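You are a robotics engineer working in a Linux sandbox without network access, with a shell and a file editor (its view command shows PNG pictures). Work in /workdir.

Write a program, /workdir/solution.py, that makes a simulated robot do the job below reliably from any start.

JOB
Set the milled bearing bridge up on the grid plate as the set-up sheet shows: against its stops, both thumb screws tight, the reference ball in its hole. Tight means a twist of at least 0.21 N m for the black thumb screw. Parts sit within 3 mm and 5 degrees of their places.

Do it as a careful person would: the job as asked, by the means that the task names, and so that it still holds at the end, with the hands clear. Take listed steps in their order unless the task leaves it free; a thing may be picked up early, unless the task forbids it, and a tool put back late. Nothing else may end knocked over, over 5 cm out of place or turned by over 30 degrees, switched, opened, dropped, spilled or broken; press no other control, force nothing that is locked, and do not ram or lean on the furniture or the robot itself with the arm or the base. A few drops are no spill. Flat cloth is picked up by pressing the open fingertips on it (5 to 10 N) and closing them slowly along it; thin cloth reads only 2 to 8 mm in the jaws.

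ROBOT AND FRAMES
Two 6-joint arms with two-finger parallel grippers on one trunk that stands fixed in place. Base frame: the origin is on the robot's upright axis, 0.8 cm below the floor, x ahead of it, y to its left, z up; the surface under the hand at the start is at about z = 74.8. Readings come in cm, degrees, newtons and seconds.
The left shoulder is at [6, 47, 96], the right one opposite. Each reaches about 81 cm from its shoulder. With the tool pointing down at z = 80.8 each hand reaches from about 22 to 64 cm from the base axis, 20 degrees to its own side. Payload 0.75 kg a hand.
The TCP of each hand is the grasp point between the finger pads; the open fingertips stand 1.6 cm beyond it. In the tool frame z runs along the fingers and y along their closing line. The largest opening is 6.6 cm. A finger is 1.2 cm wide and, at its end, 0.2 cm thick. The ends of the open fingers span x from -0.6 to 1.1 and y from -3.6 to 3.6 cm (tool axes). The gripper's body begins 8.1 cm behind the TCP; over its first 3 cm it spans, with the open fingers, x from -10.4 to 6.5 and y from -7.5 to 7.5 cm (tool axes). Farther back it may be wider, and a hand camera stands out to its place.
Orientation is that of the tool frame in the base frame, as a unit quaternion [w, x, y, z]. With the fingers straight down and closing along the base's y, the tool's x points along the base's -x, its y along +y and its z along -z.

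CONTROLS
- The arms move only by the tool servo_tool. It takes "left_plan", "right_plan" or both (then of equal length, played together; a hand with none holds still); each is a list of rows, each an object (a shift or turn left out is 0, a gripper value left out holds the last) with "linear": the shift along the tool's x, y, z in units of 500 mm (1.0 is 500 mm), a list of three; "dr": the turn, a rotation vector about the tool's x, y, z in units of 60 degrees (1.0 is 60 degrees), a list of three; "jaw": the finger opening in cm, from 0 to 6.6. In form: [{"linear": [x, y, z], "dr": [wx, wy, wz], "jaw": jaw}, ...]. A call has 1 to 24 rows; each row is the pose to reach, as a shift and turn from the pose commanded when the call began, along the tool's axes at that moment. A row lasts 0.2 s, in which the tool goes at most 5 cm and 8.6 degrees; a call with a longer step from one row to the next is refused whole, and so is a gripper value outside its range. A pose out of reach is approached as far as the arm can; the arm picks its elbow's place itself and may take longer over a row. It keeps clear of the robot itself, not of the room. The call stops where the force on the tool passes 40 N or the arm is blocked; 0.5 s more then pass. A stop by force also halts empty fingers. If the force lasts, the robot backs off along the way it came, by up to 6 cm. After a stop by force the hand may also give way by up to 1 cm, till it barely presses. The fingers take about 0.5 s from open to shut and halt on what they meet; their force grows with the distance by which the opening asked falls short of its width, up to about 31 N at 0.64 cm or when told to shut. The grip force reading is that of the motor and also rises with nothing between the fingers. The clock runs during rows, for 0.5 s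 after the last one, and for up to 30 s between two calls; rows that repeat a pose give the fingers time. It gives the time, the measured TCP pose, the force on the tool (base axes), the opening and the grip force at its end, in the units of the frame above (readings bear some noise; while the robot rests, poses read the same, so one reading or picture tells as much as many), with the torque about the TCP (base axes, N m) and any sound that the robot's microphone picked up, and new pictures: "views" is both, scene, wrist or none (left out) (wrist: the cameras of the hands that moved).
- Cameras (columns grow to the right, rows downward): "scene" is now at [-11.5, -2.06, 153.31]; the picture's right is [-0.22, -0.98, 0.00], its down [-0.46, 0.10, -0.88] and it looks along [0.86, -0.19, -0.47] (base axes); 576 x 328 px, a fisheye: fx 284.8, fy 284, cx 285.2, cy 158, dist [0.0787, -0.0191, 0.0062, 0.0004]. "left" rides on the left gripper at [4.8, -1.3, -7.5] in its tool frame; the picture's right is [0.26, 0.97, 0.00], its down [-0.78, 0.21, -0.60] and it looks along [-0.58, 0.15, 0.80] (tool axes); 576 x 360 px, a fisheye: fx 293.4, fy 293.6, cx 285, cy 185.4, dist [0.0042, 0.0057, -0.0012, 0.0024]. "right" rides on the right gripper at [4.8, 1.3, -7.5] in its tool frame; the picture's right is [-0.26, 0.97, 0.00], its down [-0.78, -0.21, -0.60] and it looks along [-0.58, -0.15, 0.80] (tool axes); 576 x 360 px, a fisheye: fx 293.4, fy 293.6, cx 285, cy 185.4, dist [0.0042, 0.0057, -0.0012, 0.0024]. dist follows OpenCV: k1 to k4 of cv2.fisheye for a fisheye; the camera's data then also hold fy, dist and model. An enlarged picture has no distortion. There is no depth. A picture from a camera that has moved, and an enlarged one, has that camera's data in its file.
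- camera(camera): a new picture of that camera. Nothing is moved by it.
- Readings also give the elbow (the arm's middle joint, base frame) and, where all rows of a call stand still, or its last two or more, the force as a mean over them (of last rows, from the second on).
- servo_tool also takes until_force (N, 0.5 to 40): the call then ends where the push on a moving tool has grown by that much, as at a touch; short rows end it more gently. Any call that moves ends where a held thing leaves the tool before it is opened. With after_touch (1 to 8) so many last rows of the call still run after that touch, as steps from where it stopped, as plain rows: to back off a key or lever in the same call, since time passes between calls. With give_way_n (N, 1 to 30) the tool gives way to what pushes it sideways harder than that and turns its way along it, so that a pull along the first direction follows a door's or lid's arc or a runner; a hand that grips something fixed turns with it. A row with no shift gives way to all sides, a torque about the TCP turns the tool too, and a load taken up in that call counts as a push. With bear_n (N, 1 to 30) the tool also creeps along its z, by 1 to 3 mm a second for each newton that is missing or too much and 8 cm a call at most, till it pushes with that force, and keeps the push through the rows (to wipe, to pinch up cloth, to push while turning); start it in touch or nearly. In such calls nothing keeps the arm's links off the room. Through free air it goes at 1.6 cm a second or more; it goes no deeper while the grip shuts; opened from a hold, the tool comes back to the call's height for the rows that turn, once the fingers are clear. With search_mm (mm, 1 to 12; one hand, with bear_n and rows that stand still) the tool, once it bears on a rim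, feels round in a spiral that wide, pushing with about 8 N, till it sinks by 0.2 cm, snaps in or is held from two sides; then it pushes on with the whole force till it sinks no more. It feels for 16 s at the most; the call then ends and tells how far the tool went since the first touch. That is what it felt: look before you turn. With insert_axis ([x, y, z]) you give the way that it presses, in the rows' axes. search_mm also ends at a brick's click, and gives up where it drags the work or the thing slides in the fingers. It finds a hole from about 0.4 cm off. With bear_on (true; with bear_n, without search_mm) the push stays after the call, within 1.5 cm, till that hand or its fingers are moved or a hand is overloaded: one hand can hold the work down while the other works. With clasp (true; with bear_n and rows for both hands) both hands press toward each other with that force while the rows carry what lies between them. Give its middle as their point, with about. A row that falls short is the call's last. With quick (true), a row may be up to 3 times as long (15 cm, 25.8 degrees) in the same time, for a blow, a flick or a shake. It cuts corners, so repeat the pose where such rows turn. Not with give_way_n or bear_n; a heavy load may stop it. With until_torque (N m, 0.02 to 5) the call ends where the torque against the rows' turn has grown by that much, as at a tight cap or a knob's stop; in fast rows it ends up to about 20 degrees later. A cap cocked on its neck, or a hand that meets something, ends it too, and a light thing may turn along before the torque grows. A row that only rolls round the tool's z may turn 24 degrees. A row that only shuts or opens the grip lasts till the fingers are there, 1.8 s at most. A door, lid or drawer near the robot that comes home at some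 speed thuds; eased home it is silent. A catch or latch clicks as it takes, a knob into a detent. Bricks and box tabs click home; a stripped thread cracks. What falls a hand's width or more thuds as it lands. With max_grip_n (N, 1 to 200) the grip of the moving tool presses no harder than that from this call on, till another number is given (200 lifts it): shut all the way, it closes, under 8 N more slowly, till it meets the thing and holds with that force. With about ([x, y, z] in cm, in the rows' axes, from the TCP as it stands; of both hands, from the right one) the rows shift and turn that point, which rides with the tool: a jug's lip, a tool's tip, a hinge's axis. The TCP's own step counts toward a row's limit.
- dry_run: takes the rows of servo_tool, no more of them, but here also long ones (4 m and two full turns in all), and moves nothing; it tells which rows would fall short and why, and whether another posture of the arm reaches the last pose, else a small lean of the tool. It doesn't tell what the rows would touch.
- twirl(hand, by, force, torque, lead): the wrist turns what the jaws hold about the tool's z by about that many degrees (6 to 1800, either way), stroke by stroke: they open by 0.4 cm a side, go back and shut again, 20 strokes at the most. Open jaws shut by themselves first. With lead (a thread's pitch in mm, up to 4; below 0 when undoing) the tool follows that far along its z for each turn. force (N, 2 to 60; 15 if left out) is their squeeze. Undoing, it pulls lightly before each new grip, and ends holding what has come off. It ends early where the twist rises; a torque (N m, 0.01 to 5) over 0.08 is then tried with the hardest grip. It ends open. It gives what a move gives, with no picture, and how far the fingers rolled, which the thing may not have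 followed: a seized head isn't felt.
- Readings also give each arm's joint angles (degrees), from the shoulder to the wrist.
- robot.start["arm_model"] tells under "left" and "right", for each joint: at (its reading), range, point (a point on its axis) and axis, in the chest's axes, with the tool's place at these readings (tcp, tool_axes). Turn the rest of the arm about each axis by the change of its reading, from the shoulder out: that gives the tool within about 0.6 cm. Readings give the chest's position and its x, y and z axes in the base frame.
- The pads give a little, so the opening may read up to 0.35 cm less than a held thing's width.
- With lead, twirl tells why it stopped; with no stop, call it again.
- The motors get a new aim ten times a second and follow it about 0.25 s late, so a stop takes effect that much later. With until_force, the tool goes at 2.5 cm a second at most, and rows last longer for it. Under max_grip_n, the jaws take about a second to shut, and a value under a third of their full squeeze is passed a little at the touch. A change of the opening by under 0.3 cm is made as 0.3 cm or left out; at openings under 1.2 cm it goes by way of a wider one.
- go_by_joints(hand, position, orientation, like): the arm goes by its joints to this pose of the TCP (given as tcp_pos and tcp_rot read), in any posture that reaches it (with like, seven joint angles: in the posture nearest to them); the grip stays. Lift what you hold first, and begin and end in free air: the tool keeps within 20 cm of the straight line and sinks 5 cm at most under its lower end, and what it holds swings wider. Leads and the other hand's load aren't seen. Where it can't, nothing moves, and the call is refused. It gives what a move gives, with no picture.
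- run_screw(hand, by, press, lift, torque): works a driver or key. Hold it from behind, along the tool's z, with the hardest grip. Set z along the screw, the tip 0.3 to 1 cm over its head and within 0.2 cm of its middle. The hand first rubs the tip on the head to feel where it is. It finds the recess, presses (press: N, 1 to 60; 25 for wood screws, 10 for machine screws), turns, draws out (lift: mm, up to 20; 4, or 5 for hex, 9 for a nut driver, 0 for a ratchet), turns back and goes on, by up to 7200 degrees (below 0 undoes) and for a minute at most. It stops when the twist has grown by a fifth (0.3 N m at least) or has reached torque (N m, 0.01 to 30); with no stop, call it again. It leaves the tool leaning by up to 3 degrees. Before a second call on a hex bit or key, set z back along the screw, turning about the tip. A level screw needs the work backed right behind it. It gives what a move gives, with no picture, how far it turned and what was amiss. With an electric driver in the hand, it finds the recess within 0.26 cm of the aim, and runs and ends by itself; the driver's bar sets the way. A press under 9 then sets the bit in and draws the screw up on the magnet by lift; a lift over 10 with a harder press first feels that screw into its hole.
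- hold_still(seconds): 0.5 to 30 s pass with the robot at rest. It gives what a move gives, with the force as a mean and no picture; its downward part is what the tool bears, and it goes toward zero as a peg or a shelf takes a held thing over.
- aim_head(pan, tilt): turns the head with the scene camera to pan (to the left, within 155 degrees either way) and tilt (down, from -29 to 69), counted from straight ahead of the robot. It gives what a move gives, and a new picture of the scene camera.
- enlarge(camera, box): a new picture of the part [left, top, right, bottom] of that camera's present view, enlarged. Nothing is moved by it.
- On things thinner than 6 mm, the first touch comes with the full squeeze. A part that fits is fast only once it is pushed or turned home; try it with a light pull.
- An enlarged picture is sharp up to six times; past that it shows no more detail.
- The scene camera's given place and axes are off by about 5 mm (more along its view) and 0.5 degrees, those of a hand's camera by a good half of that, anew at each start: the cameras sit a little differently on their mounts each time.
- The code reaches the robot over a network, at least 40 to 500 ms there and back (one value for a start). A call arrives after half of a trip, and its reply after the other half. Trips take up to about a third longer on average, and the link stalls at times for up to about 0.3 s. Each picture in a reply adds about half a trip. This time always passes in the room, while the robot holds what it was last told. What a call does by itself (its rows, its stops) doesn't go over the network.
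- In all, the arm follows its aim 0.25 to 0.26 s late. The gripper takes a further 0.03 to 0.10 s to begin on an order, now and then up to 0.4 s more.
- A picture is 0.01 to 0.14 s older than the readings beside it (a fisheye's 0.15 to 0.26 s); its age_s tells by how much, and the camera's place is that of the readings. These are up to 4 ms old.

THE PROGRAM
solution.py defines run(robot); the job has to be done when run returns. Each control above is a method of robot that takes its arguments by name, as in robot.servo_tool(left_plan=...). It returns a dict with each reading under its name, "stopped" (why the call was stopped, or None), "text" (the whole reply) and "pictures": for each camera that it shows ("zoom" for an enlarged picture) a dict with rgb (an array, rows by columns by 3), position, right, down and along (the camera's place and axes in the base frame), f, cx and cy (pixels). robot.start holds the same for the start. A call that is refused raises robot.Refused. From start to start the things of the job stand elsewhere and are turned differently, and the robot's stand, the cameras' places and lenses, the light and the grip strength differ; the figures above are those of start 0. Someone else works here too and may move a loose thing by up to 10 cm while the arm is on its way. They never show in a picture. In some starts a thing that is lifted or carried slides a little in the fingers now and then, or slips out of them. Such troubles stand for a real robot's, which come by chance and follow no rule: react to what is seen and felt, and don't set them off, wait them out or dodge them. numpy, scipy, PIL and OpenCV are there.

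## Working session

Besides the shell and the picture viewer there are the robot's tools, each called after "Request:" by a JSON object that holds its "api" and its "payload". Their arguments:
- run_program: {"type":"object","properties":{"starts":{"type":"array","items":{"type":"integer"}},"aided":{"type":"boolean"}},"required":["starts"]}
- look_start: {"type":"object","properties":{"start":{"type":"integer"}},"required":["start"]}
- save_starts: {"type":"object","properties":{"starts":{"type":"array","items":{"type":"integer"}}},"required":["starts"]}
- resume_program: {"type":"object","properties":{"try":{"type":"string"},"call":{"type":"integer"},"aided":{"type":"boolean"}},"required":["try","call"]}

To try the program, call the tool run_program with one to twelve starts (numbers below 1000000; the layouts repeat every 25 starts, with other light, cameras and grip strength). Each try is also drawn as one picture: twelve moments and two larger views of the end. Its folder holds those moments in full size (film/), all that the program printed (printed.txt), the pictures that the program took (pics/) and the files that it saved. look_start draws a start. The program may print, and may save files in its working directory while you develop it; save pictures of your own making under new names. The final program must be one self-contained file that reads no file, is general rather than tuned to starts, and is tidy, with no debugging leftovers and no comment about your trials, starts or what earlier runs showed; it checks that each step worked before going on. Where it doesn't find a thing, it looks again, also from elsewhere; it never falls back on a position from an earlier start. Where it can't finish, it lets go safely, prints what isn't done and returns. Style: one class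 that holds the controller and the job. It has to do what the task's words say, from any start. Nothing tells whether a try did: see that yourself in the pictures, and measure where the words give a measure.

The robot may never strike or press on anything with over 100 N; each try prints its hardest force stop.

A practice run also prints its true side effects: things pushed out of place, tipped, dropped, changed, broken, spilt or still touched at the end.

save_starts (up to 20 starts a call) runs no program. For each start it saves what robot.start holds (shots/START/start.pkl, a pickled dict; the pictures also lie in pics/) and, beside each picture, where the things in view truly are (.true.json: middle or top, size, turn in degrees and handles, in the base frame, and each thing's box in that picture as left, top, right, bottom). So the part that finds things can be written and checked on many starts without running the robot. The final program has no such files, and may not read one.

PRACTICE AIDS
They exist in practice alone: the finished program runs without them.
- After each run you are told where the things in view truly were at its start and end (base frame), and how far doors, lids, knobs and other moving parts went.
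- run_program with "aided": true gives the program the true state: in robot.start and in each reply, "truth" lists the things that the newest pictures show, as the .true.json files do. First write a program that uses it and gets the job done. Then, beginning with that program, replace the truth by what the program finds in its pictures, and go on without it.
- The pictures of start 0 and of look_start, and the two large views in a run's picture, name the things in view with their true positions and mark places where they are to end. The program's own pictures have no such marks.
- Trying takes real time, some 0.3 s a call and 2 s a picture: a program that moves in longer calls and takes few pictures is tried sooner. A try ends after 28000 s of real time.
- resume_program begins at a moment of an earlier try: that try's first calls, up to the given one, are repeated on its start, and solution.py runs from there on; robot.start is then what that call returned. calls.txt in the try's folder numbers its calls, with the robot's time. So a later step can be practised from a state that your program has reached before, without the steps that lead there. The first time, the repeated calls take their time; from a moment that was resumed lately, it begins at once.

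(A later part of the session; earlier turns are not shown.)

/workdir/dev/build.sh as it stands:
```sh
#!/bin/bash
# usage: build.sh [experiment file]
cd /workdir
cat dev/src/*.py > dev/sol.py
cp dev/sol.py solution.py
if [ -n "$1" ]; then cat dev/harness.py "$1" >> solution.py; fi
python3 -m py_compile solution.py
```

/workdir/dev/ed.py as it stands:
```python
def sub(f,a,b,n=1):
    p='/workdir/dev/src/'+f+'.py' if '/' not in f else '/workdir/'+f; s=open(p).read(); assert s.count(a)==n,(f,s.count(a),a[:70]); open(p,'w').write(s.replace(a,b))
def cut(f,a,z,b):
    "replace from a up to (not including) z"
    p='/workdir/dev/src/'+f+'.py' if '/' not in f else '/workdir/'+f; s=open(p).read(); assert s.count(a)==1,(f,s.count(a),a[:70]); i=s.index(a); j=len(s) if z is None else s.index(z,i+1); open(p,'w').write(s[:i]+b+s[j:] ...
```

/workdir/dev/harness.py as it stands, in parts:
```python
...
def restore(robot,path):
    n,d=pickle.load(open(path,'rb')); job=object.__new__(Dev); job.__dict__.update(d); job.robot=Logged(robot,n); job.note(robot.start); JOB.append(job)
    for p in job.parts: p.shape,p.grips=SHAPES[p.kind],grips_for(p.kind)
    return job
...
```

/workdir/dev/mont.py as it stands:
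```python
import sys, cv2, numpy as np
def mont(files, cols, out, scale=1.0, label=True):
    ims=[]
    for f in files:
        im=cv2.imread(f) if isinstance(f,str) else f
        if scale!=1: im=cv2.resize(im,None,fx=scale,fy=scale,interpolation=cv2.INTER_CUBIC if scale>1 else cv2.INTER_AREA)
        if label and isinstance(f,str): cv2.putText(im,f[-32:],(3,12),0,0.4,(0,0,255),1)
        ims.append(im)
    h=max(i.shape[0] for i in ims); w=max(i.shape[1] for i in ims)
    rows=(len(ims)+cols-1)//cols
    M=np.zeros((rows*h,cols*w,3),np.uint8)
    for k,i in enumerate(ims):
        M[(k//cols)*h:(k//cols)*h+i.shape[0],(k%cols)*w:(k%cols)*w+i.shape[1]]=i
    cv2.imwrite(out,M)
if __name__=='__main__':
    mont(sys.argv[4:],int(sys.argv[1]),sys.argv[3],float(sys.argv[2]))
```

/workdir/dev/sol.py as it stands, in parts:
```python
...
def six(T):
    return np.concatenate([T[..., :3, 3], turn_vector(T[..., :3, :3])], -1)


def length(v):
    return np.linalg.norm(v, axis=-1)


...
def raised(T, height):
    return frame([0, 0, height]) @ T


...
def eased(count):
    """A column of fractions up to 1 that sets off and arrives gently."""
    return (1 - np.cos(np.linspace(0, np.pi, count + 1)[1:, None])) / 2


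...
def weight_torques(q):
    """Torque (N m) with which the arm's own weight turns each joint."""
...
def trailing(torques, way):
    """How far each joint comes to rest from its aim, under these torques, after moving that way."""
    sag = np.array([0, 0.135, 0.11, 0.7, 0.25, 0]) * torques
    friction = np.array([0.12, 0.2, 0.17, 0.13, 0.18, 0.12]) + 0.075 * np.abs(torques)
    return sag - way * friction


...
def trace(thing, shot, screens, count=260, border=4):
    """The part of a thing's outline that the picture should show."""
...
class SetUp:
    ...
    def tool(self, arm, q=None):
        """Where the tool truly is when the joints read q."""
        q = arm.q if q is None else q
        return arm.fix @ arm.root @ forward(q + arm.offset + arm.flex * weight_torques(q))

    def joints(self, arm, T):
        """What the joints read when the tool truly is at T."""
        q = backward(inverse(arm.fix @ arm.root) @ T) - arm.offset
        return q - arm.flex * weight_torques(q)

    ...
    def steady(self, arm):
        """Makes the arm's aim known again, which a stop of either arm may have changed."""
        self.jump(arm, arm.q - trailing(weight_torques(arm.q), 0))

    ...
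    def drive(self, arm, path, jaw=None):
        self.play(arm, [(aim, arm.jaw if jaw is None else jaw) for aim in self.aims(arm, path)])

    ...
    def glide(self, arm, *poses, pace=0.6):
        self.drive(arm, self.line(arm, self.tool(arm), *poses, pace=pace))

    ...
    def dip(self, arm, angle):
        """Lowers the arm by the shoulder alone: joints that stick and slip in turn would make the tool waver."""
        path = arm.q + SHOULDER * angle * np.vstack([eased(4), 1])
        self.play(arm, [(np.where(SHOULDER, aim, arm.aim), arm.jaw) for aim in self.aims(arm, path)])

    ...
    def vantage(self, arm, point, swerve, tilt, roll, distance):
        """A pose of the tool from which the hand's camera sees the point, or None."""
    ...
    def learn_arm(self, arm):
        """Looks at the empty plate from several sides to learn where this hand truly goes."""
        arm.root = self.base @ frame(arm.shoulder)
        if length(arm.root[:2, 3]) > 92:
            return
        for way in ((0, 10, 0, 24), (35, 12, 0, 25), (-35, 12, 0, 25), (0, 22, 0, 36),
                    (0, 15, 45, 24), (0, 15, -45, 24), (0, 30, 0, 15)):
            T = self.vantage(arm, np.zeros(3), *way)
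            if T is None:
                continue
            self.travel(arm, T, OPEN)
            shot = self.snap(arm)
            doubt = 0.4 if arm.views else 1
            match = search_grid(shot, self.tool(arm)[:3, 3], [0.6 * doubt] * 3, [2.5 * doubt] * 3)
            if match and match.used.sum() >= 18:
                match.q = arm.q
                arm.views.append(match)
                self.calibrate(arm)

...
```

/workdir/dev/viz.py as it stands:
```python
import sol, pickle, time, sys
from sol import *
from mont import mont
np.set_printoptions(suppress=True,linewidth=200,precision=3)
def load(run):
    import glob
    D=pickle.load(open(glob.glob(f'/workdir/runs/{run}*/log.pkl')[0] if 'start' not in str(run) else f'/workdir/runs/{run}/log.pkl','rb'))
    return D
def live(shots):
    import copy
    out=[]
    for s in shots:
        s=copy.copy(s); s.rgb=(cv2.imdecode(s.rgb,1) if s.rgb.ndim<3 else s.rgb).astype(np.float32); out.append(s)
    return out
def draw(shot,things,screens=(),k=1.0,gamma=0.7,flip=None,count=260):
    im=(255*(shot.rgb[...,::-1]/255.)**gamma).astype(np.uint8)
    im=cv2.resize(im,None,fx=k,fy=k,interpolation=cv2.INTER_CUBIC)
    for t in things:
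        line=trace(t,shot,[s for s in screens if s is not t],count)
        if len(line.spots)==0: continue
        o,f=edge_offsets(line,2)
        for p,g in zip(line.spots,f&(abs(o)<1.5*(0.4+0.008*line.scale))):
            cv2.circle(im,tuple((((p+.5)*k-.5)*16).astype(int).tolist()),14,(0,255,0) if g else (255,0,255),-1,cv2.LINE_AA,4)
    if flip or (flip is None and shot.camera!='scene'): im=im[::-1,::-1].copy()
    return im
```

View /workdir/runs/051_start325/film.png

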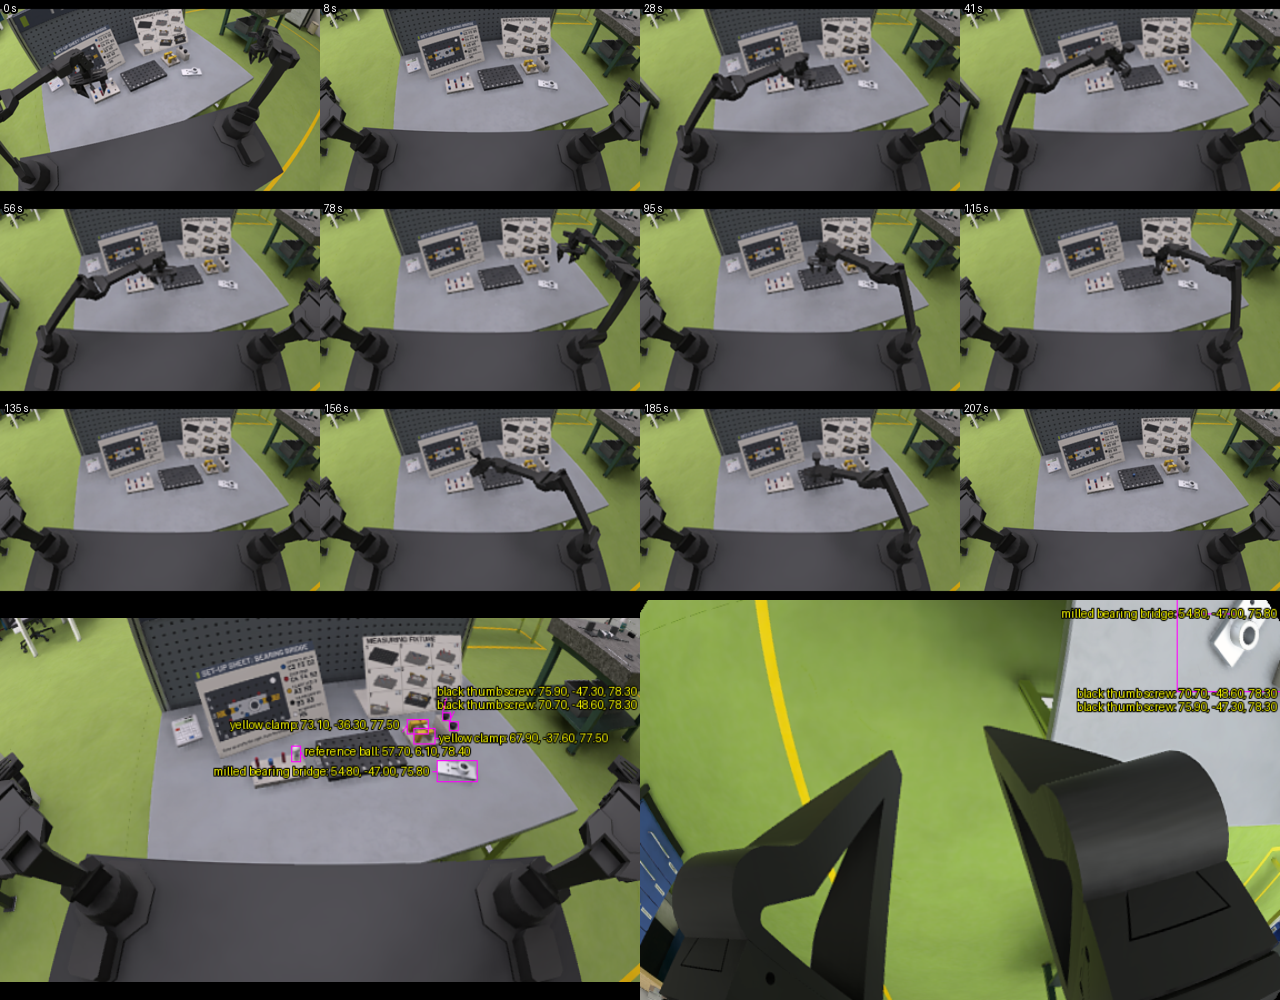

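View /workdir/runs/051_start320/film.png

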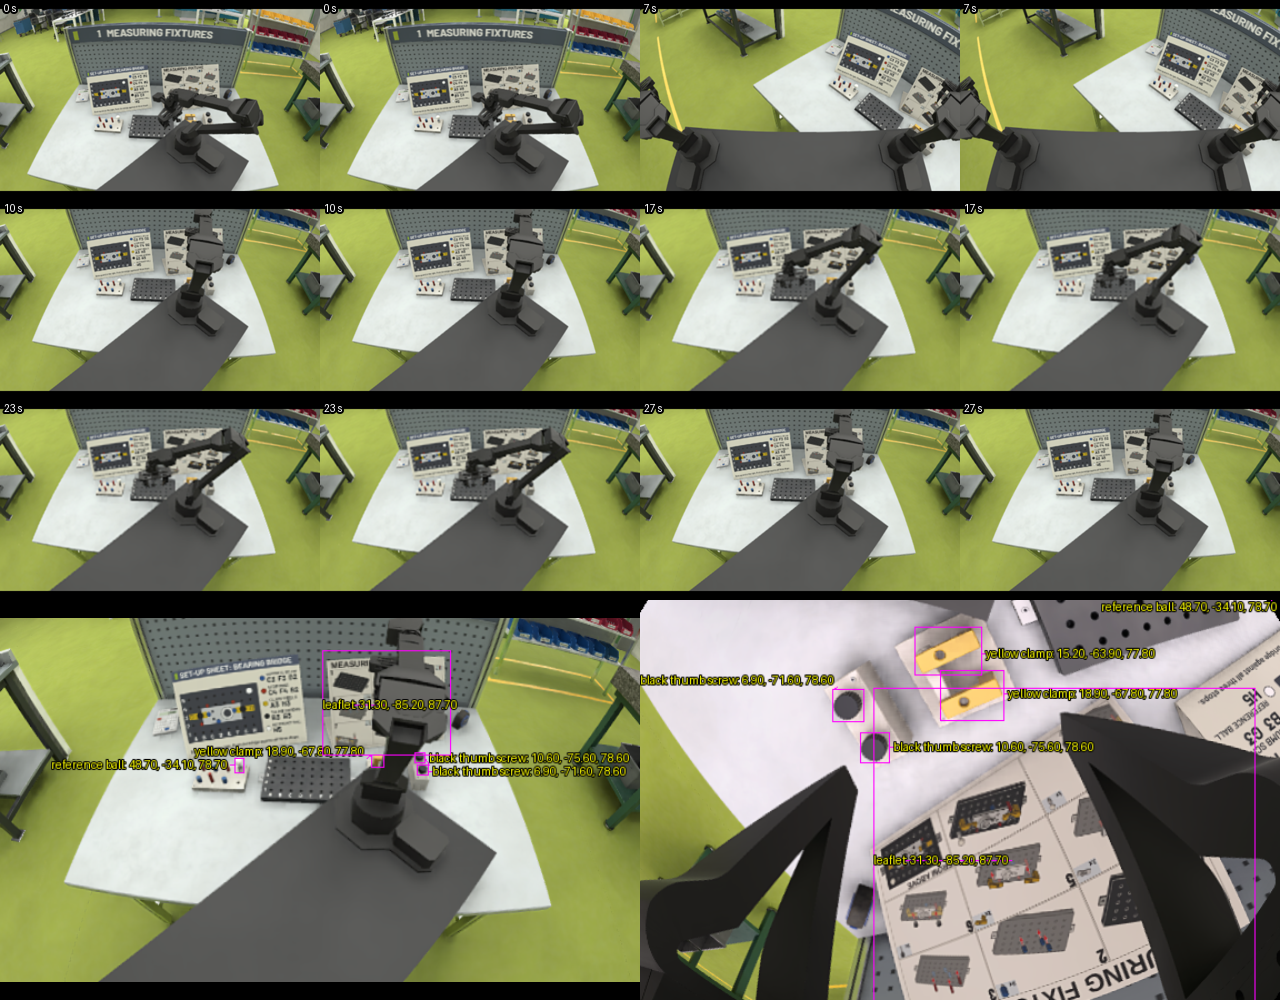

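```bash
cd /workdir && ls runs/051_start325/pics | grep left | grep png | head -12; python3 dev/mont.py 3 0.8 /tmp/m.png $(ls runs/051_start325/pics/*left*.png | sed -n 2,8p); python3 - <<'E'
import sys; sys.path.insert(0,'/workdir/dev')
from viz import *
D=load('051_start325'); S=D['state']; a=S['arms'][0]
for v in a.views: print(v.q.round(0),v.used.sum(),v.error,six(v.pose))
for e in D['log'][:25]:
    if e['name']=='servo_tool' and 'left_plan' in e['kw']: print(e['n'],e['r']['left_joint angles'],e['r']['left_tcp_pos'],e['r']['left_wrist_force'])
E
```

```text
000_left.png
013_left.png
016_left.png
019_left.png
022_left.png
025_left.png
029_left.png
032_left.png
[-49.  58.  29.   0.  83.  -2.] 26 0.12482610166907016 [-23.394 -15.549  19.08   56.093 136.758  56.945]
[-51.  48.  42.   2.  70.  -3.] 27 0.12148371796222154 [-22.481 -17.042  22.241  52.949 126.675  66.321]
[-49.  59.  34.   2.  58.  -0.] 26 0.1035942316160806 [-19.7   -12.656  15.196  48.319 119.482  72.734]
7 [-10.7, 10.1, 0.0, 77.1, -0.2, 87.4, 0.5] [48.25, 55.04, 106.07] [-10.9, -2.2, -3.9]
8 [49.0, 58.5, 0.0, 27.6, -0.3, 83.7, 1.5] [46.84, 0.15, 89.03] [-1.4, 2.7, 2.9]
9 [49.1, 58.3, 0.0, 29.0, -0.2, 83.1, 1.6] [46.61, 0.21, 88.38] [17.0, -18.8, -0.1]
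11 [55.9, 54.4, 0.0, 36.4, -9.1, 81.9, 42.9] [42.41, -1.28, 88.6] [-8.5, 12.9, -3.9]
13 [42.2, 56.1, 0.0, 33.2, 6.9, 82.8, -41.8] [49.53, 4.24, 88.53] [13.5, -12.4, 1.1]
15 [51.3, 48.2, 0.0, 41.8, -2.2, 69.6, 2.6] [46.14, -1.96, 92.86] [14.1, -17.9, 2.4]
17 [45.2, 61.7, 0.0, 26.4, -0.3, 79.0, -48.4] [50.91, 1.84, 86.55] [15.3, -15.7, -2.1]
19 [52.8, 59.8, 0.0, 28.3, -2.3, 78.6, 49.2] [45.09, -3.07, 87.46] [17.5, -23.4, 0.4]
20 [52.8, 60.0, 0.0, 28.0, -2.3, 78.9, 49.1] [45.07, -3.05, 87.46] [-2.5, 3.5, -4.3]
22 [48.6, 59.4, 0.0, 33.7, -1.6, 58.2, 0.4] [51.59, -4.05, 86.96] [-13.2, 14.6, -1.4]
24 [48.6, 51.0, 0.0, 44.8, -1.7, 55.3, 0.4] [50.37, -2.63, 89.72] [13.7, -15.0, 1.2]
```

View /tmp/m.png

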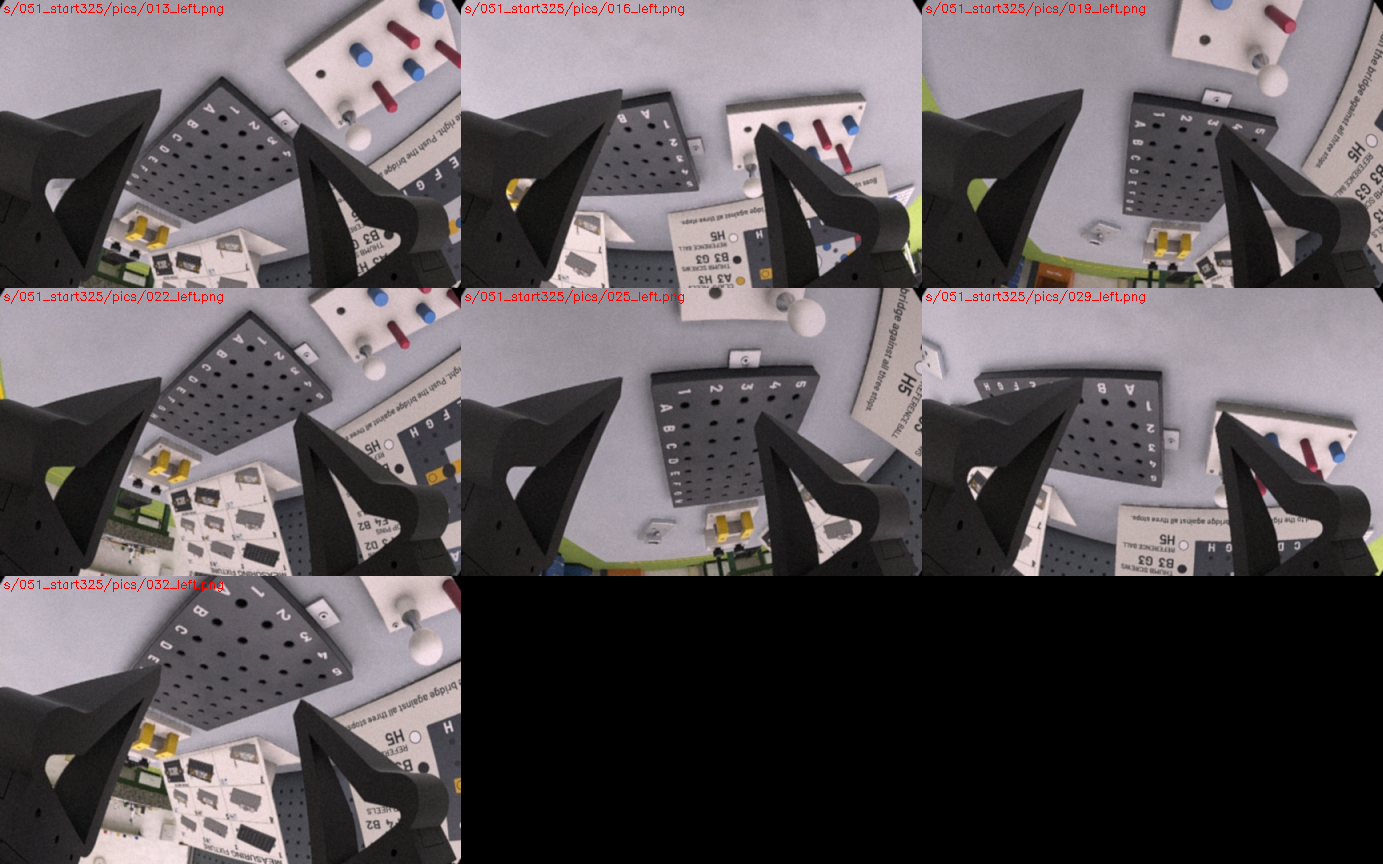

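```bash
cd /workdir && python3 - <<'E'
import glob,re,numpy as np
R=set()
for f in glob.glob('runs/0[2-5]*/trace.txt'):
    for l in open(f):
        if l.startswith('plate ['):
            v=[float(x) for x in re.findall(r'-?\d+\.?\d*',l)]
            s=f.split('start')[1].split('/')[0]
            R.add((round(np.hypot(v[0]-6,v[1]-47)),int(v[6]),s,'L')); R.add((round(np.hypot(v[0]-6,v[1]+47)),int(v[7]),s,'R'))
R=sorted(R); print([r for r in R if r[0]>75 or r[1]<7])
E
cat dev/lay.py | head -40
```

```text
[(32, 5, '502', 'R'), (33, 5, '574', 'R'), (34, 5, '205', 'R'), (34, 5, '599', 'R'), (35, 5, '30', 'R'), (35, 5, '41', 'R'), (36, 5, '112', 'R'), (36, 5, '537', 'R'), (38, 5, '11', 'R'), (69, 6, '304', 'R'), (76, 7, '211', 'L'), (76, 7, '309', 'L'), (76, 7, '311', 'L'), (76, 7, '323', 'L'), (80, 7, '7', 'L'), (82, 7, '34', 'L'), (83, 3, '325', 'L'), (83, 7, '25', 'L'), (83, 7, '6', 'L'), (84, 7, '203', 'L'), (85, 7, '203', 'L'), (86, 5, '15', 'L'), (86, 6, '215', 'L'), (93, 0, '41', 'L'), (94, 0, '574', 'L'), (95, 0, '502', 'L'), (95, 0, '599', 'L'), (96, 0, '112', 'L'), (96, 0, '205', 'L'), (96, 0, '30', 'L'), (96, 0, '537', 'L'), (125, 0, '11', 'L')]
from viz import *
import json
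def true_things(n):
    import glob
    if n>=100: 
        t=load(f'017_start{n}')['log'][0]['r']['truth']; return t['things'] if isinstance(t,dict) else t
    return json.load(open(f'/workdir/shots/{n}/pics/000_scene.true.json'))['things']
def true_plate(n):
    T=true_things(n); b=[t for t in T if t['name']=='reference ball'][0]
    loc={'reference ball':[(-21.3,1.35)],'yellow clamp':[(23.6,.28),(23.6,5.7)],'black thumb screw':[(35.0,.28),(35.0,5.7)]}
    P=frame(R=rot('z',b['yaw'])); P[:3,3]=np.r_[b['centre'][:2],b['foot_top_z'][1]]-at(P,[-21.3,1.35,5.65])
    A=[];B=[]
    for t in T:
        if t['name'] in loc:
            c=np.array(loc[t['name']]); l=at(inverse(P),t['centre'])[:2]; A.append(c[length(c-l).argmin()]); B.append(t['centre'][:2])
    A=np.array(A)@[1,1j];B=np.array(B)@[1,1j]; r=((B-B.mean())*np.conj(A-A.mean())).sum(); r/=abs(r); o=B.mean()-r*A.mean()
    return frame([o.real,o.imag,P[2,3]],rot('z',np.degrees(np.angle(r))))
def true_bridge(n):
  for n in (n%25,n%25+25):
    if n>44: break
    b=[t for t in true_things(n) if 'bridge' in t['name']]
    if b: return inverse(true_plate(n))@frame(np.r_[b[0]['centre'][:2],b[0]['foot_top_z'][0]],rot('z',b[0]['yaw']))
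def start(n): return pickle.load(open(f'/workdir/shots/{n}/start.pkl','rb'))
ALL=list(range(45))+[100,103,106,107,111,115,112,118,119,113]
if __name__=='__main__':
    for n in ALL:
        P=true_plate(n); B=true_bridge(n)
        if length(P[:2,3]-[57.5,-2])>5.5: print(n,P[:3,3].round(1),bearing(P[:3,0]).round(1),'bridge',None if B is None else (six(B)[[0,1,5]].round(1),'boss at',at(P@B,[2,0,0]).round(1)))
```

```bash
cd /workdir && grep -n "TAKE bridge" -A32 runs/051_start321/trace.txt | cut -c1-200 | head -75; grep -h TROUBLE -B4 runs/051_start3{19,23,26,27,28}/trace.txt | cut -c1-190
```

```text
113:#181 TAKE bridge right tilt 45 width 4.4 cost 1.8 [ 17.4 -17.5  -2.1   0.    0.   -6.6]
114-   fit[18] spot bridge pose [ 17.31 -17.6   -2.18] d [-0.08 -0.09 -0.12] [ 0.4  0.1 -0. ] merit 0.61
115-   fit[19] spot bridge pose [ 17.31 -17.6   -2.19] d [-0.08 -0.08 -0.12] [ 0.4  0.1 -0. ] merit 0.61
116-   fit[20] spot bridge pose [ 17.31 -17.59  -2.19] d [-0.  0. -0.] [0. 0. 0.] merit 0.61
117-  #189 settle [ 0.1   0.02 -0.15] turn [ 0.1 -0.   0.3] q [  24.   30.  119.  115.   26. -140.] gap 5.8 F [ 0. -3.  3.]
118-  #190 sink [-0.03  0.09  0.12] gap 5.8 F [ 0. -1.  0.]
119-  #191 jaws 0 [-0.04  0.02  0.01] gap 4.34 F [1. 1. 0.]
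120-#192 PUT bridge [-0.  -0.5  2.   0.   0.   0. ]
121-   grid (6, 0.1) shift [ 0.01 -0.01  0.05]
122-   fit[21] hand bridge pose [ 0.58 -0.76  5.58] d [0.11 0.15 0.  ] [-0.  -0.1  0.4] merit 0.74
123-  #196 settle [0.06 0.07 0.1 ] turn [-0.1 -0.1 -0.3] q [ 36.  59.  47.  34.  37. -47.] gap 4.34 F [-5. 14. -5.]
124-  #197 sink [-0.08 -0.13 -0.1 ] gap 4.34 F [ 3. -6. -5.]
125-  #200 settle [ 0.2  0.  -0.1] [-0.1   0.09  0.08] [ 0.01 -0.12 -0.19] turn [-0.3 -0.2  0.1] q [ 37.  63.  43.  34.  37. -46.] gap 4.34 F [-3.  3. -5.]
126-  #201 sink [-0.11  0.05  0.01] gap 4.34 F [-7. 15. -6.]
127-  #204 settle [-0.09 -0.02 -0.05] [-0.06 -0.15 -0.24] [-0.08  0.04 -0.03] turn [-0.2 -0.1  0. ] q [ 37.  63.  44.  34.  36. -46.] gap 4.34 F [ 1. -2. -4.]
128-  #205 sink [ 0.02  0.07 -0.01] gap 4.34 F [ 0. -1. -4.]
129-   gaps held [-0.05 -0.04 -0.  ]
130-  #206 jaws 5.8 [-0.12 -0.01  0.04] gap 5.75 F [-4.  7. -4.]
131-   fit[22] spot bridge pose [-0.04 -0.56  2.06] d [ 0.01 -0.08  0.06] [ 0.7 -0.1 -0.9] merit 0.74
132-   gaps hand [-0.03 -0.    0.14]
133-   fit[23] review bridge pose [-0.13 -0.59  2.06] d [-0.1  -0.03 -0.  ] [-0.1 -0.5  0.4] merit 0.79
134-   gaps seen [-0.11  0.06  0.14] False
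135:#212 TAKE bridge left tilt 38 width 4.4 cost 1.2 [-0.1 -0.6  2.1  0.6 -0.5 -0.5]
136-   fit[24] spot bridge pose [-0.14 -0.53  2.03] d [-0.01  0.07 -0.03] [-0.1  0.   0.4] merit 0.76
137-  #218 settle [-0.04  0.02  0.13] turn [ 0.1 -0.2  0.1] q [-42.  58.  47.   6.  37.  -7.] gap 5.86 F [-1. -2. -1.]
138-  #219 sink [-0.01  0.04 -0.08] gap 5.86 F [18. 13. -3.]
139-  #220 jaws 0 [ 0.01 -0.02 -0.02] gap 4.34 F [19. 13. -0.]
140-#221 PUT bridge [-0.  -0.5  2.   0.   0.   0. ]
141-   !!#222 servo_tool stopped in row 7 (left hand): the force on the tool passed its limit a []
142-#222 TROUBLE RuntimeError: the left arm was stopped: stopped in row 7 (left hand): the force on the tool passed its limit at 40 N (the readings are from after the stop); the commanded pose is now 
143-   !!#223 servo_tool stopped in row 7 (left hand): the force on the tool passed its limit a []
144-#223 TROUBLE RuntimeError: the left arm was stopped: stopped in row 7 (left hand): the force on the tool passed its limit at 40 N (the readings are from after the stop); the commanded pose is now 
145-   !!#224 servo_tool stopped in row 7 (left hand): the force on the tool passed its limit a []
146-#224 TROUBLE RuntimeError: the left arm was stopped: stopped in row 7 (left hand): the force on the tool passed its limit at 40 N (the readings are from after the stop); the commanded pose is now 
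147-  #225 jaws 5.8 [-0.03  0.05 -0.  ] gap 5.86 F [ 4.  3. -0.]
148-   fit[25] find bridge pose [-0.1  -1.73  3.15] d [-0.09  0.08 -0.05] [-0.1  0.1 -1.6] merit 0.72
149-   fit[26] find bridge pose [ 0.33 -0.21  1.66] d [-0.    0.03 -0.01] [-8.9 -0.8 -2.7] merit 0.82
150-   fit[27] find bridge pose [0.55 1.35 0.13] d [-0.07 -0.11  0.13] [ 2.   0.2 -1.4] merit 0.74
151-   fit[28] find bridge pose [16.34 14.45 -1.73] d [-0.32  0.34  0.3 ] [-0.7 -9.4  0.2] merit 0.59
152-   fit[29] find bridge pose [ 0.1  -2.71  3.22] d [0.07 0.1  0.02] [ 0.1 -0.5  3.8] merit 0.46
153-  #230 found scene bridge 10s [ 0.3 -0.2  1.7  1.1 -1.  -2.6] [ 0.6  1.4  0.1  2.   0.2 -1.4] [-0.1 -1.7  3.1 -0.1  0.1 -1.6] [ 16.3  14.4  -1.7 -14.1  -0.1 169.7]
154-   fit[30] confirm bridge pose [ 0.22 -0.41  1.91] d [-0.1  -0.2   0.25] [0.3 0.3 0.9] merit 0.75
155-   gaps seen [ 0.19 -0.21  0.06] False
156:#234 TAKE bridge left tilt 38 width 4.4 cost 1.2 [ 0.2 -0.4  1.9  1.4 -0.7 -1.7]
157-   fit[31] spot bridge pose [ 0.18 -0.52  2.06] d [-0.03 -0.09  0.15] [-0.8  0.1 -0.1] merit 0.76
158-  #237 settle [ 0.17  0.   -0.14] turn [-0.  -0.   0.2] q [-40.  59.  46.  -8.  38.  16.] gap 5.8 F [ 5.  3. -2.]
159-  #238 sink [-0.12 -0.03 -0.12] gap 5.8 F [-9. -9. -2.]
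160-  #239 jaws 0 [0.01 0.09 0.02] gap 4.33 F [-1. -0. -0.]
161-   !!#240 servo_tool stopped in row 7 (left hand): the force on the tool passed its limit a []
162-#240 TROUBLE RuntimeError: the left arm was stopped: stopped in row 7 (left hand): the force on the tool passed its limit at 40 N (the readings are from after the stop); the commanded pose is now 
163-  #241 jaws 5.8 [ 0.03 -0.01 -0.01] gap 5.83 F [-4. -3. -1.]
164-   fit[32] find bridge pose [-0.15 -1.65  3.18] d [-0.14  0.15 -0.02] [-0.1  0.1 -1. ] merit 0.71
165-   fit[33] find bridge pose [ 0.3  -0.03  1.61] d [ 0.14 -0.18 -0.07] [-8.8 -0.7 -1.7] merit 0.81
166-   fit[34] find bridge pose [0.51 1.41 0.19] d [ 0.11 -0.11  0.19] [ 1.9 -0.2 -1.2] merit 0.74
167-   fit[35] find bridge pose [13.89  9.17  3.24] d [-0.3   0.16  0.03] [3.3 1.6 2.2] merit 0.52
168-   fit[36] find bridge pose [16.25 13.69 -2.1 ] d [-0.33 -0.02 -0.11] [-14.8  -6.9  -0.9] merit 0.57
169-  #246 found scene bridge 9s [ 0.3 -0.   1.6  1.2 -0.8 -1.6] [ 0.5  1.4  0.2  1.9 -0.2 -1.2] [-0.1 -1.7  3.2 -0.1  0.1 -1. ]
170-   fit[37] confirm bridge pose [ 0.24 -0.2   1.96] d [-0.08 -0.21  0.34] [ 1.4 -0.5  0. ] merit 0.72
171-   gaps seen [ 0.21 -0.39 -0.14] False
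172:#250 TAKE bridge left tilt 45 width 4.4 cost 1.8 [ 0.2 -0.2  2.   2.6 -1.3 -1.6]
173-   fit[38] spot bridge pose [ 0.2  -0.28  1.96] d [-0.02 -0.02  0.01] [-2.2  0.4 -0.1] merit 0.71
174-  #253 settle [ 0.09  0.01 -0.06] turn [-0.2 -0.1  0.3] q [-45.  56.  54.  26.  27. -33.] gap 5.8 F [-7. -5.  0.]
175-  #254 sink [-0.02  0.07  0.24] gap 5.8 F [-6. -3.  1.]
176-  #255 jaws 0 [-0.01  0.02 -0.01] gap 4.34 F [11.  6.  0.]
177-#256 PUT bridge [-0.  -0.5  2.   0.   0.   0. ]
178-   grid None shift [0. 0. 0.]
179-   fit[39] hand bridge pose [ 0.23 -0.79  5.53] d [-0.04  0.08  0.  ] [0.  0.4 0.5] merit 0.74
180-  #260 settle [ 0.04 -0.06 -0.24] turn [-0.2  0.2 -0.1] q [-46.  56.  54.  28.  29. -36.] gap 4.34 F [ 1.  1. -3.]
181-  #261 sink [ 0.02 -0.01  0.01] gap 4.34 F [-13.  -8.  -3.]
182-  #262 settle [-0.06 -0.03 -0.03] turn [-0.1  0.2 -0.1] q [-45.  58.  54.  30.  26. -38.] gap 4.34 F [ 4.  3. -4.]
183-  #263 sink [ 0.1   0.05 -0.04] gap 4.34 F [18. 10. -7.]
184-  #265 settle [ 0.06 -0.13 -0.19] [-0.06  0.1   0.16] turn [ 0.   0.1 -0.2] q [-45.  58.  55.  30.  26. -38.] gap 4.34 F [11.  7. -5.]
185-  #266 sink [ 0.11 -0.06 -0.02] gap 4.34 F [-0. -1. -4.]
186-  #267 settle [ 0.03 -0.03 -0.03] turn [-0.   0.3 -0.2] q [-45.  58.  54.  30.  26. -38.] gap 4.34 F [11.  7. -5.]
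187-  #268 sink [0.08 0.02 0.01] gap 4.34 F [ 3.  2. -5.]
#207 TAKE bridge right tilt 30 width 4.4 cost 0.8 [ 31.5 -10.   -2.    0.    0.   24.9]
   fit[24] spot bridge pose [31.77 -9.58 -2.06] d [ 0.32  0.43 -0.01] [0.7 0.1 0.2] merit 0.04
   fit[25] spot bridge pose [28.63 -8.98 -1.12] d [-2.92  0.94  0.92] [ 3.5 -3.3 -1.9] merit 0.23
   fit[26] spot bridge pose [27.45 -9.47 -1.19] d [-1.2  -0.51 -0.07] [ 0.8 -0.5 -0.3] merit 0.29
#214 TROUBLE RuntimeError: the bridge is not where it was expected
--
#427 TURN right [159.44 103.44] tilt 38
   fit[55] spot screw pose [-7.51 -0.01  4.58] d [ 0.03 -0.01 -0.01] [-0.2 -0.2  0.1] merit 0.71
  #430 settle [-0.18  0.02 -0.02] turn [ 0.  -0.  -0.2] q [ 36.  63.  35.  25.  52. -43.] gap 4.15 F [ 6. -9. -3.]
  #431 sink [-0.1   0.07  0.54] gap 4.15 F [  8. -12.   1.]
#431 TROUBLE RuntimeError: the right hand did not get down
--
#207 TAKE bridge right tilt 30 width 4.4 cost 0.8 [ 30.4 -13.3  -2.1   0.    0.   -6.4]
   fit[25] spot bridge pose [ 30.4  -13.44  -2.09] d [-0.02 -0.17 -0.03] [-0.   0.1  0.8] merit 0.02
   fit[26] spot bridge pose [ 29.17 -14.96  -2.13] d [-1.26 -1.75 -0.07] [ 1.9 -0.5  4. ] merit 0.07
   fit[27] spot bridge pose [ 29.12 -15.13  -2.09] d [-0.01 -0.14  0.04] [-1.1  1.5  2. ] merit 0.08
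#214 TROUBLE RuntimeError: the bridge is not where it was expected
--
  #628 dip 0.58 [ 0.05  0.08 -0.  ] tip [10.73  6.1  -0.16] gap 2.18 F [ 1. -2.  1.]
  #630 settle [0.1  0.05 0.17] [-0.09  0.06  0.17] turn [ 0.3  0.1 -0.1] q [31. 53. 56. -4. 33.  2.] gap 2.18 F [ 1. -3. -2.]
  #631 dip 0.66 [-0.03  0.07 -0.39] tip [10.27  6.28 -0.16] gap 2.18 F [ 4. -8. -0.]
  #632 dip 0.59 [-0.    0.03 -0.01] tip [10.28  6.33 -0.17] gap 2.18 F [-7. 13.  4.]
#632 TROUBLE RuntimeError: the ball did not enter its hole
--
#344 TURN left [76.97  6.97] tilt 30
   fit[44] spot screw pose [-7.5   0.07  4.69] d [ 0.05  0.01 -0.05] [-0.2  0.2  0.9] merit 0.72
  #353 settle [-0.04 -0.23 -0.44] turn [-0.3  0.1 -0.3] q [-46.  61.  32.  22.  66. -46.] gap 4.24 F [-16. -11.  -2.]
  #354 sink [0.11 0.17 0.89] gap 4.24 F [-21. -15.   1.]
#354 TROUBLE RuntimeError: the left hand did not get down
--
  #301 dip 0.77 [0.03 0.17 0.01] tip [10.51 -5.86 -0.03] gap 6.21 F [  4. -12.   1.]
  #303 settle [-0.06  0.11 -0.05] [-0.06  0.12 -0.01] turn [ 0.2  0.  -0.1] q [ 31.  50.  62.  27.  47. -58.] gap 6.21 F [  2. -10.  -2.]
  #304 dip 0.91 [-0.03  0.1  -0.43] tip [10.34 -5.76 -0.01] gap 6.21 F [-0.  5. -1.]
  #305 dip 0.79 [-0.    0.04 -0.04] tip [10.28 -5.72 -0.04] gap 6.21 F [-2. 10.  1.]
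#305 TROUBLE RuntimeError: the clamp did not enter its hole
```

```bash
cd /workdir && python3 - <<'E'
import sys,glob; sys.path.insert(0,'/workdir/dev')
from viz import *
for f in sorted(glob.glob('runs/049*/log.pkl')+glob.glob('runs/05[01]*/log.pkl')):
    L=pickle.load(open(f,'rb'))['log']; last={}
    for e in L:
        r=e['r']
        if r['stopped'] and 'force' in r['stopped']:
            a='left' if 'left_plan' in e['kw'] or e['kw'].get('hand')=='left' else 'right'
            q0=np.array(last[a+'_joint angles']); q1=np.array(r[a+'_joint angles'])
            print(f.split('/')[1],e['n'],e['name'][:5],a[0],r['stopped'][8:18],len(e['kw'].get(a+'_plan',[])),q0[[1,3,5]],(q1-q0)[[0,1,3,5]].round(1),(np.array(r[a+'_tcp_pos'])-last[a+'_tcp_pos']).round(1),'F0 %.0f F1'%length(np.array(last[a+'_wrist_force'])),np.round(r[a+'_wrist_force']))
        last.update(r)
E
```

```text
049_start306 193 servo r in row 6 ( 8 [66.6 32.  57.2] [ 0.1 -0.3  0.5  0.6] [-0.2 -0.2 -0.1] F0 19 F1 [-22. -15.   1.]
049_start306 194 servo r in row 6 ( 12 [66.3 32.5 57.8] [ 0.  -0.1 -0.9  1.5] [-0.2  0.   0.6] F0 27 F1 [-0.  0. -1.]
050_start306 55 servo l in row 1 ( 2 [ 31.8 105.5  28.1] [0. 0. 0. 0.] [ 0.  -0.   0.1] F0 3 F1 [ 1. -1. -1.]
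050_start313 350 servo r in row 7 ( 14 [61.3 41.4 31. ] [ 0.1  1.5 -0.1 -0.4] [-0.2 -0.  -1.6] F0 6 F1 [2. 3. 0.]
050_start313 351 servo r in row 5 ( 13 [62.8 41.3 30.6] [ 0.  -0.1 -0.3  0.7] [-0.1 -0.   0.1] F0 4 F1 [-5. -5.  0.]
050_start34 496 servo r in row 8 ( 9 [68.2 23.9 37.5] [ 0.  -0.9  2.4  1.9] [-0.7 -0.5 -1.2] F0 27 F1 [-21. -16.  -0.]
050_start34 527 servo r in row 7 ( 13 [60.2 53.5 16. ] [ 0.1  1.4 -0.2  0. ] [-0.   0.  -1.3] F0 7 F1 [-1. -1.  1.]
050_start34 528 servo r in row 4 ( 13 [61.6 53.3 16. ] [ 0.  -0.4  0.2  0. ] [-0.1 -0.   0.2] F0 2 F1 [1. 2. 2.]
051_start321 222 servo l in row 7 ( 12 [59.2 47.4 36. ] [ 0.1 -0.1 -1.6  3.5] [-0.1  0.3  0.5] F0 8 F1 [-3.  3. -1.]
051_start321 223 servo l in row 7 ( 14 [59.1 45.8 39.5] [ 0.   0.  -1.1  1.9] [-0.1  0.1  0.4] F0 4 F1 [ 6. -7.  0.]
051_start321 224 servo l in row 7 ( 13 [59.1 44.7 41.4] [-0.1 -0.1 -0.9  1.7] [-0.1  0.1  0.3] F0 9 F1 [ 8. -6.  1.]
051_start321 240 servo l in row 7 ( 7 [60.9 46.2 35.4] [ 0.   0.  -1.3  1.6] [ 0.1 -0.   0.6] F0 1 F1 [-2.  3. -2.]
```

```bash
cd /workdir/dev && python3 - <<'E'
from ed import *
sub('60_see','''        for way in ((0, 10, 0, 24), (35, 12, 0, 25), (-35, 12, 0, 25), (0, 22, 0, 36),
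                    (0, 15, 45, 24), (0, 15, -45, 24), (0, 30, 0, 15)):
            T = self.vantage(arm, np.zeros(3), *way)
            if T is None:
                continue
''','''        ways = [(0, 10, 0, 24), (35, 12, 0, 25), (-35, 12, 0, 25), (0, 22, 0, 36), (0, 15, 45, 24), (0, 15, -45, 24),
                (0, 30, 0, 15)]
        spare = [(0, 40, 25, 15), (0, 40, -25, 15), (18, 42, 0, 15), (-18, 42, 0, 15), (0, 48, 0, 12)]
        for way in ways + spare:
            T = self.vantage(arm, np.zeros(3), *way)
            if T is None or way in spare and len(arm.views) >= 6:
                continue
''')
E
cat > e18.py <<'E'
def run(robot):
    job=restore(robot,'/workdir/runs/051_start321/cp_5.pkl'); arm=job.arms[0]; arm.load=[p for p in job.parts if p.kind=='bridge'][0]; arm.jaw=0; arm.parked=False
    job.steady(arm)
    def st(t): print(t,arm.q.round(1),job.tool(arm)[:3,3],arm.wrench,(arm.aim-arm.q).round(1))
    st('start'); T=job.tool(arm)
    for name,f in [('up',lambda:job.glide(arm,raised(job.tool(arm),0.5)))]*4+[('down',lambda:job.glide(arm,T)),('shoulder',lambda:job.dip(arm,-3)),('down',lambda:job.glide(arm,T)),('lift',lambda:job.glide(arm,raised(T,4))),('down',lambda:job.glide(arm,T)),('fast',lambda:job.glide(arm,raised(T,4),pace=2))]:
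        try: f(); st(name)
        except RuntimeError as e: st(name+' '+str(e)[24:44])
E
cd .. && bash dev/build.sh dev/e18.py
```

```text
(no output)
```

Request:
{"api": "resume_program", "payload": {"try": "051_start321", "call": 221, "aided": true}}

```text
start 321: the program ran to its end; ended at 581 s after 11 calls; force stops 3, the hardest at 40 N; side effects: grid bridge is still touched; picture: runs/052_start321/film.png
truly, at the start (base frame, cm): blue support middle [47.8, 35.0, 76.1], turned -77.0 degrees; red stop pin middle [48.8, 30.9, 77.1], turned -77.0 degrees; blue support middle [49.7, 26.8, 76.1], turned -77.0 degrees; red stop pin middle [52.5, 36.1, 77.1], turned -77.0 degrees; blue support middle [53.4, 32.0, 76.1], turned -77.0 degrees; red stop pin middle [54.4, 27.9, 77.1], turned -77.0 degrees; reference ball middle [55.3, 23.8, 78.1], turned -77.0 degrees; milled bearing bridge middle [45.5, -18.0, 75.5], turned -84.0 degrees; yellow clamp middle [64.3, -20.1, 77.2], turned -77.0 degrees; yellow clamp middle [69.6, -18.9, 77.2], turned -77.0 degrees; black thumb screw middle [72.1, -30.0, 78.0], turned -77.0 degrees
truly, at the end (base frame, cm): blue support middle [55.5, 3.6, 76.3], turned -43.0 degrees; red stop pin middle [54.1, 9.5, 77.3], turned -115.0 degrees; blue support middle [59.8, -1.5, 76.3], turned -167.0 degrees; red stop pin middle [62.7, -0.8, 77.3], turned 173.0 degrees; blue support middle [57.7, 7.2, 76.3], turned -137.0 degrees; red stop pin middle [60.7, 7.9, 77.3], turned -58.0 degrees; reference ball middle [55.3, 23.8, 78.1], turned -77.0 degrees; milled bearing bridge middle [58.2, 2.8, 81.2], turned -77.0 degrees; yellow clamp middle [64.3, -20.1, 77.2], turned -77.0 degrees; yellow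 clamp middle [69.6, -18.9, 77.2], turned -77.0 degrees; black thumb screw middle [66.9, -31.2, 78.0], turned -77.0 degrees; black thumb screw middle [72.1, -30.0, 78.0], turned -77.0 degrees; set-up sheet middle [78.0, 30.7, 87.1], turned -81.0 degrees; leaflet middle [86.3, -21.2, 87.1], turned -76.0 degrees
start [-42.4  59.2  47.6   6.5  35.6  -7.8] [ 1.68 -0.7   6.16] [ 11.5  -10.4   -2.6    0.07   0.26   0.09] [-0.  -1.5 -0.7 -0.1  0.1  0.2]
up [-42.3  59.1  47.3   6.3  35.8  -8. ] [ 1.73 -0.66  6.4 ] [ 18.7  -17.1   -6.4    0.09   0.28   0.1 ] [-0.  -2.2 -0.5  0.2 -0.1  0.3]
up [-42.4  59.   47.4   6.2  36.2  -8.2] [ 1.67 -0.75  6.38] [ 20.   -17.7   -7.1    0.09   0.29   0.04] [ 0.  -2.2 -0.9  0.1 -0.1  0.3]
up [-42.3  58.8  47.1   6.1  36.6  -8.2] [ 1.71 -0.69  6.79] [ 10.7  -10.    -5.5    0.06  -0.02  -0.04] [-0.  -2.  -0.5  0.  -0.3  0. ]
up [-42.4  58.6  47.2   6.4  36.6  -8.6] [ 1.71 -0.68  6.93] [ 18.8  -16.3   -6.3    0.07   0.27   0.04] [ 0.  -2.1 -1.  -0.2  0.2  0.5]
down [-42.4  59.   47.5   6.6  35.8  -8.1] [ 1.71 -0.64  6.46] [-5.3   5.7  -4.4  -0.29 -0.13 -0.01] [ 0.  -1.7 -0.5 -0.1 -0.6  0.3]
shoulder : stopped in row 5 ( [-42.4  58.8  47.9   6.6  35.3  -8.1] [ 1.71 -0.62  6.53] [-5.7   5.2   0.   -0.32 -0.15  0.  ] [0. 0. 0. 0. 0. 0.]
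down [-42.4  59.   46.9   6.4  35.7  -7.9] [ 1.96 -0.52  6.96] [-4.9   5.2  -8.7  -0.33 -0.16 -0.04] [ 0.  -1.6  0.1  0.1 -0.6  0.1]
lift : stopped in row 6 ( [-42.4  58.9  46.2   5.9  37.2  -7.6] [ 1.89 -0.65  7.16] [ 8.2  -8.5  -1.1   0.22  0.14  0.  ] [0. 0. 0. 0. 0. 0.]
down [-42.4  58.8  47.3   6.5  34.9  -8. ] [ 2.02 -0.48  6.99] [ 24.3  -21.4   -7.6    0.22   0.12   0.03] [-0.  -1.5 -0.4  0.1  0.3  0.1]
fast : stopped in row 4 ( [-42.4  58.8  46.8   6.4  36.8  -7.8] [ 1.79 -0.66  6.97] [ 5.7  -4.1   0.6   0.05  0.22  0.  ] [0. 0. 0. 0. 0. 0.]
```

```bash
cd /workdir/dev && cat > e18.py <<'E'
def run(robot):
    job=restore(robot,'/workdir/runs/051_start321/cp_5.pkl'); arm=job.arms[0]; arm.load=[p for p in job.parts if p.kind=='bridge'][0]; arm.jaw=0; arm.parked=False
    job.steady(arm)
    def st(t): print(t,arm.q.round(1),job.tool(arm)[:3,3],arm.wrench[:3],(arm.aim-arm.q).round(1))
    st('start'); T=raised(job.tool(arm),0.3)
    def by(d): return lambda: job.drive(arm,arm.q+np.array(d)*eased(6))
    down=('down',lambda:job.glide(arm,T))
    def jump(h): 
        def f(): q=job.joints(arm,raised(job.tool(arm),h)); job.jump(arm,q-trailing(weight_torques(q),0))
        return f
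    for name,f in [('both',by([0,-3,-5,0,8,0])),down,('elbow',by([0,0,-6,0,6,0])),down,('jump',jump(5)),down,('jump',jump(5)),down,('back',by([0,-8,8,0,0,0]))]:
        try: f(); st(name)
        except RuntimeError as e: st(name+' '+str(e)[24:64])
E
cd .. && bash dev/build.sh dev/e18.py
```

```text
(no output)
```

Request:
{"api": "resume_program", "payload": {"try": "051_start321", "call": 221, "aided": true}}

```text
start 321: the program ran to its end; ended at 581 s after 10 calls; force stops 3, the hardest at 40 N; side effects: grid bridge is still touched; picture: runs/053_start321/film.png
truly, at the start (base frame, cm): blue support middle [47.8, 35.0, 76.1], turned -77.0 degrees; red stop pin middle [48.8, 30.9, 77.1], turned -77.0 degrees; blue support middle [49.7, 26.8, 76.1], turned -77.0 degrees; red stop pin middle [52.5, 36.1, 77.1], turned -77.0 degrees; blue support middle [53.4, 32.0, 76.1], turned -77.0 degrees; red stop pin middle [54.4, 27.9, 77.1], turned -77.0 degrees; reference ball middle [55.3, 23.8, 78.1], turned -77.0 degrees; milled bearing bridge middle [45.5, -18.0, 75.5], turned -84.0 degrees; yellow clamp middle [64.3, -20.1, 77.2], turned -77.0 degrees; yellow clamp middle [69.6, -18.9, 77.2], turned -77.0 degrees; black thumb screw middle [72.1, -30.0, 78.0], turned -77.0 degrees
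truly, at the end (base frame, cm): blue support middle [55.5, 3.6, 76.3], turned -42.0 degrees; red stop pin middle [60.7, 7.9, 77.3], turned -58.0 degrees; reference ball middle [55.3, 23.8, 78.1], turned -77.0 degrees; milled bearing bridge middle [56.6, 2.6, 79.7], turned -76.0 degrees; yellow clamp middle [64.3, -20.1, 77.2], turned -77.0 degrees; yellow clamp middle [69.6, -18.9, 77.2], turned -77.0 degrees; black thumb screw middle [66.9, -31.2, 78.0], turned -77.0 degrees; black thumb screw middle [72.1, -30.0, 78.0], turned -77.0 degrees; leaflet middle [86.3, -21.2, 87.1], turned -76.0 degrees; set-up sheet middle [78.0, 30.7, 87.1], turned -81.0 degrees
start [-42.4  59.2  47.5   6.4  35.8  -7.7] [ 1.68 -0.7   6.17] [ 11.7 -10.8  -2.9] [-0.  -1.6 -0.5 -0.  -0.1  0.1]
both [-42.4  56.6  42.5   6.2  43.5  -7.6] [ 1.91 -0.39 11.39] [  2.6  -3.  -11.4] [ 0.  -3.2 -1.3  0.3  0.2 -0.2]
down [-42.4  59.2  47.1   6.9  36.   -8.4] [ 1.75 -0.61  6.44] [10.6 -8.3 -5.7] [ 0.1 -2.1 -0.4 -0.5 -0.3  0.8]
elbow [-42.4  59.2  41.2   6.9  41.8  -8.3] [ 2.24 -0.06  9.4 ] [-9.7  9.  -5.4] [-0.  -1.9 -1.4  0.1  0.1 -0.1]
down [-42.4  59.1  47.3   5.8  36.1  -7.3] [ 1.76 -0.77  6.42] [-5.5  5.  -4.9] [ 0.  -2.  -0.6  0.6 -0.4 -0.4]
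jump [-43.1  59.1  46.2   5.   40.5  -6.6] [ 1.64 -1.97  6.26] [  9.1 -10.1  -1.8] [ 0.7 -5.2 -2.   0.2  1.6  0.2]
down [-43.4  60.6  47.    6.2  34.6  -7.8] [ 2.62 -1.66  5.19] [-11.3   9.9  15.9] [ 1.  -3.4 -0.3  0.3  1.1  0.1]
jump [-43.4  60.   45.6   5.4  40.5  -7. ] [ 1.82 -2.19  5.53] [ 18.5 -19.1 -19. ] [ 0.  -5.1 -1.   0.1 -0.2  0.2]
down : stopped in row 2 (left hand): the forc [-43.4  60.   45.6   5.6  40.8  -7.2] [ 1.76 -2.2   5.53] [-7.3  6.4 -0.7] [0. 0. 0. 0. 0. 0.]
back : stopped in row 3 (left hand): the forc [-43.4  60.   45.8   5.9  40.4  -7.6] [ 1.75 -2.17  5.43] [ 3.2 -2.8 -0.8] [0. 0. 0. 0. 0. 0.]
```

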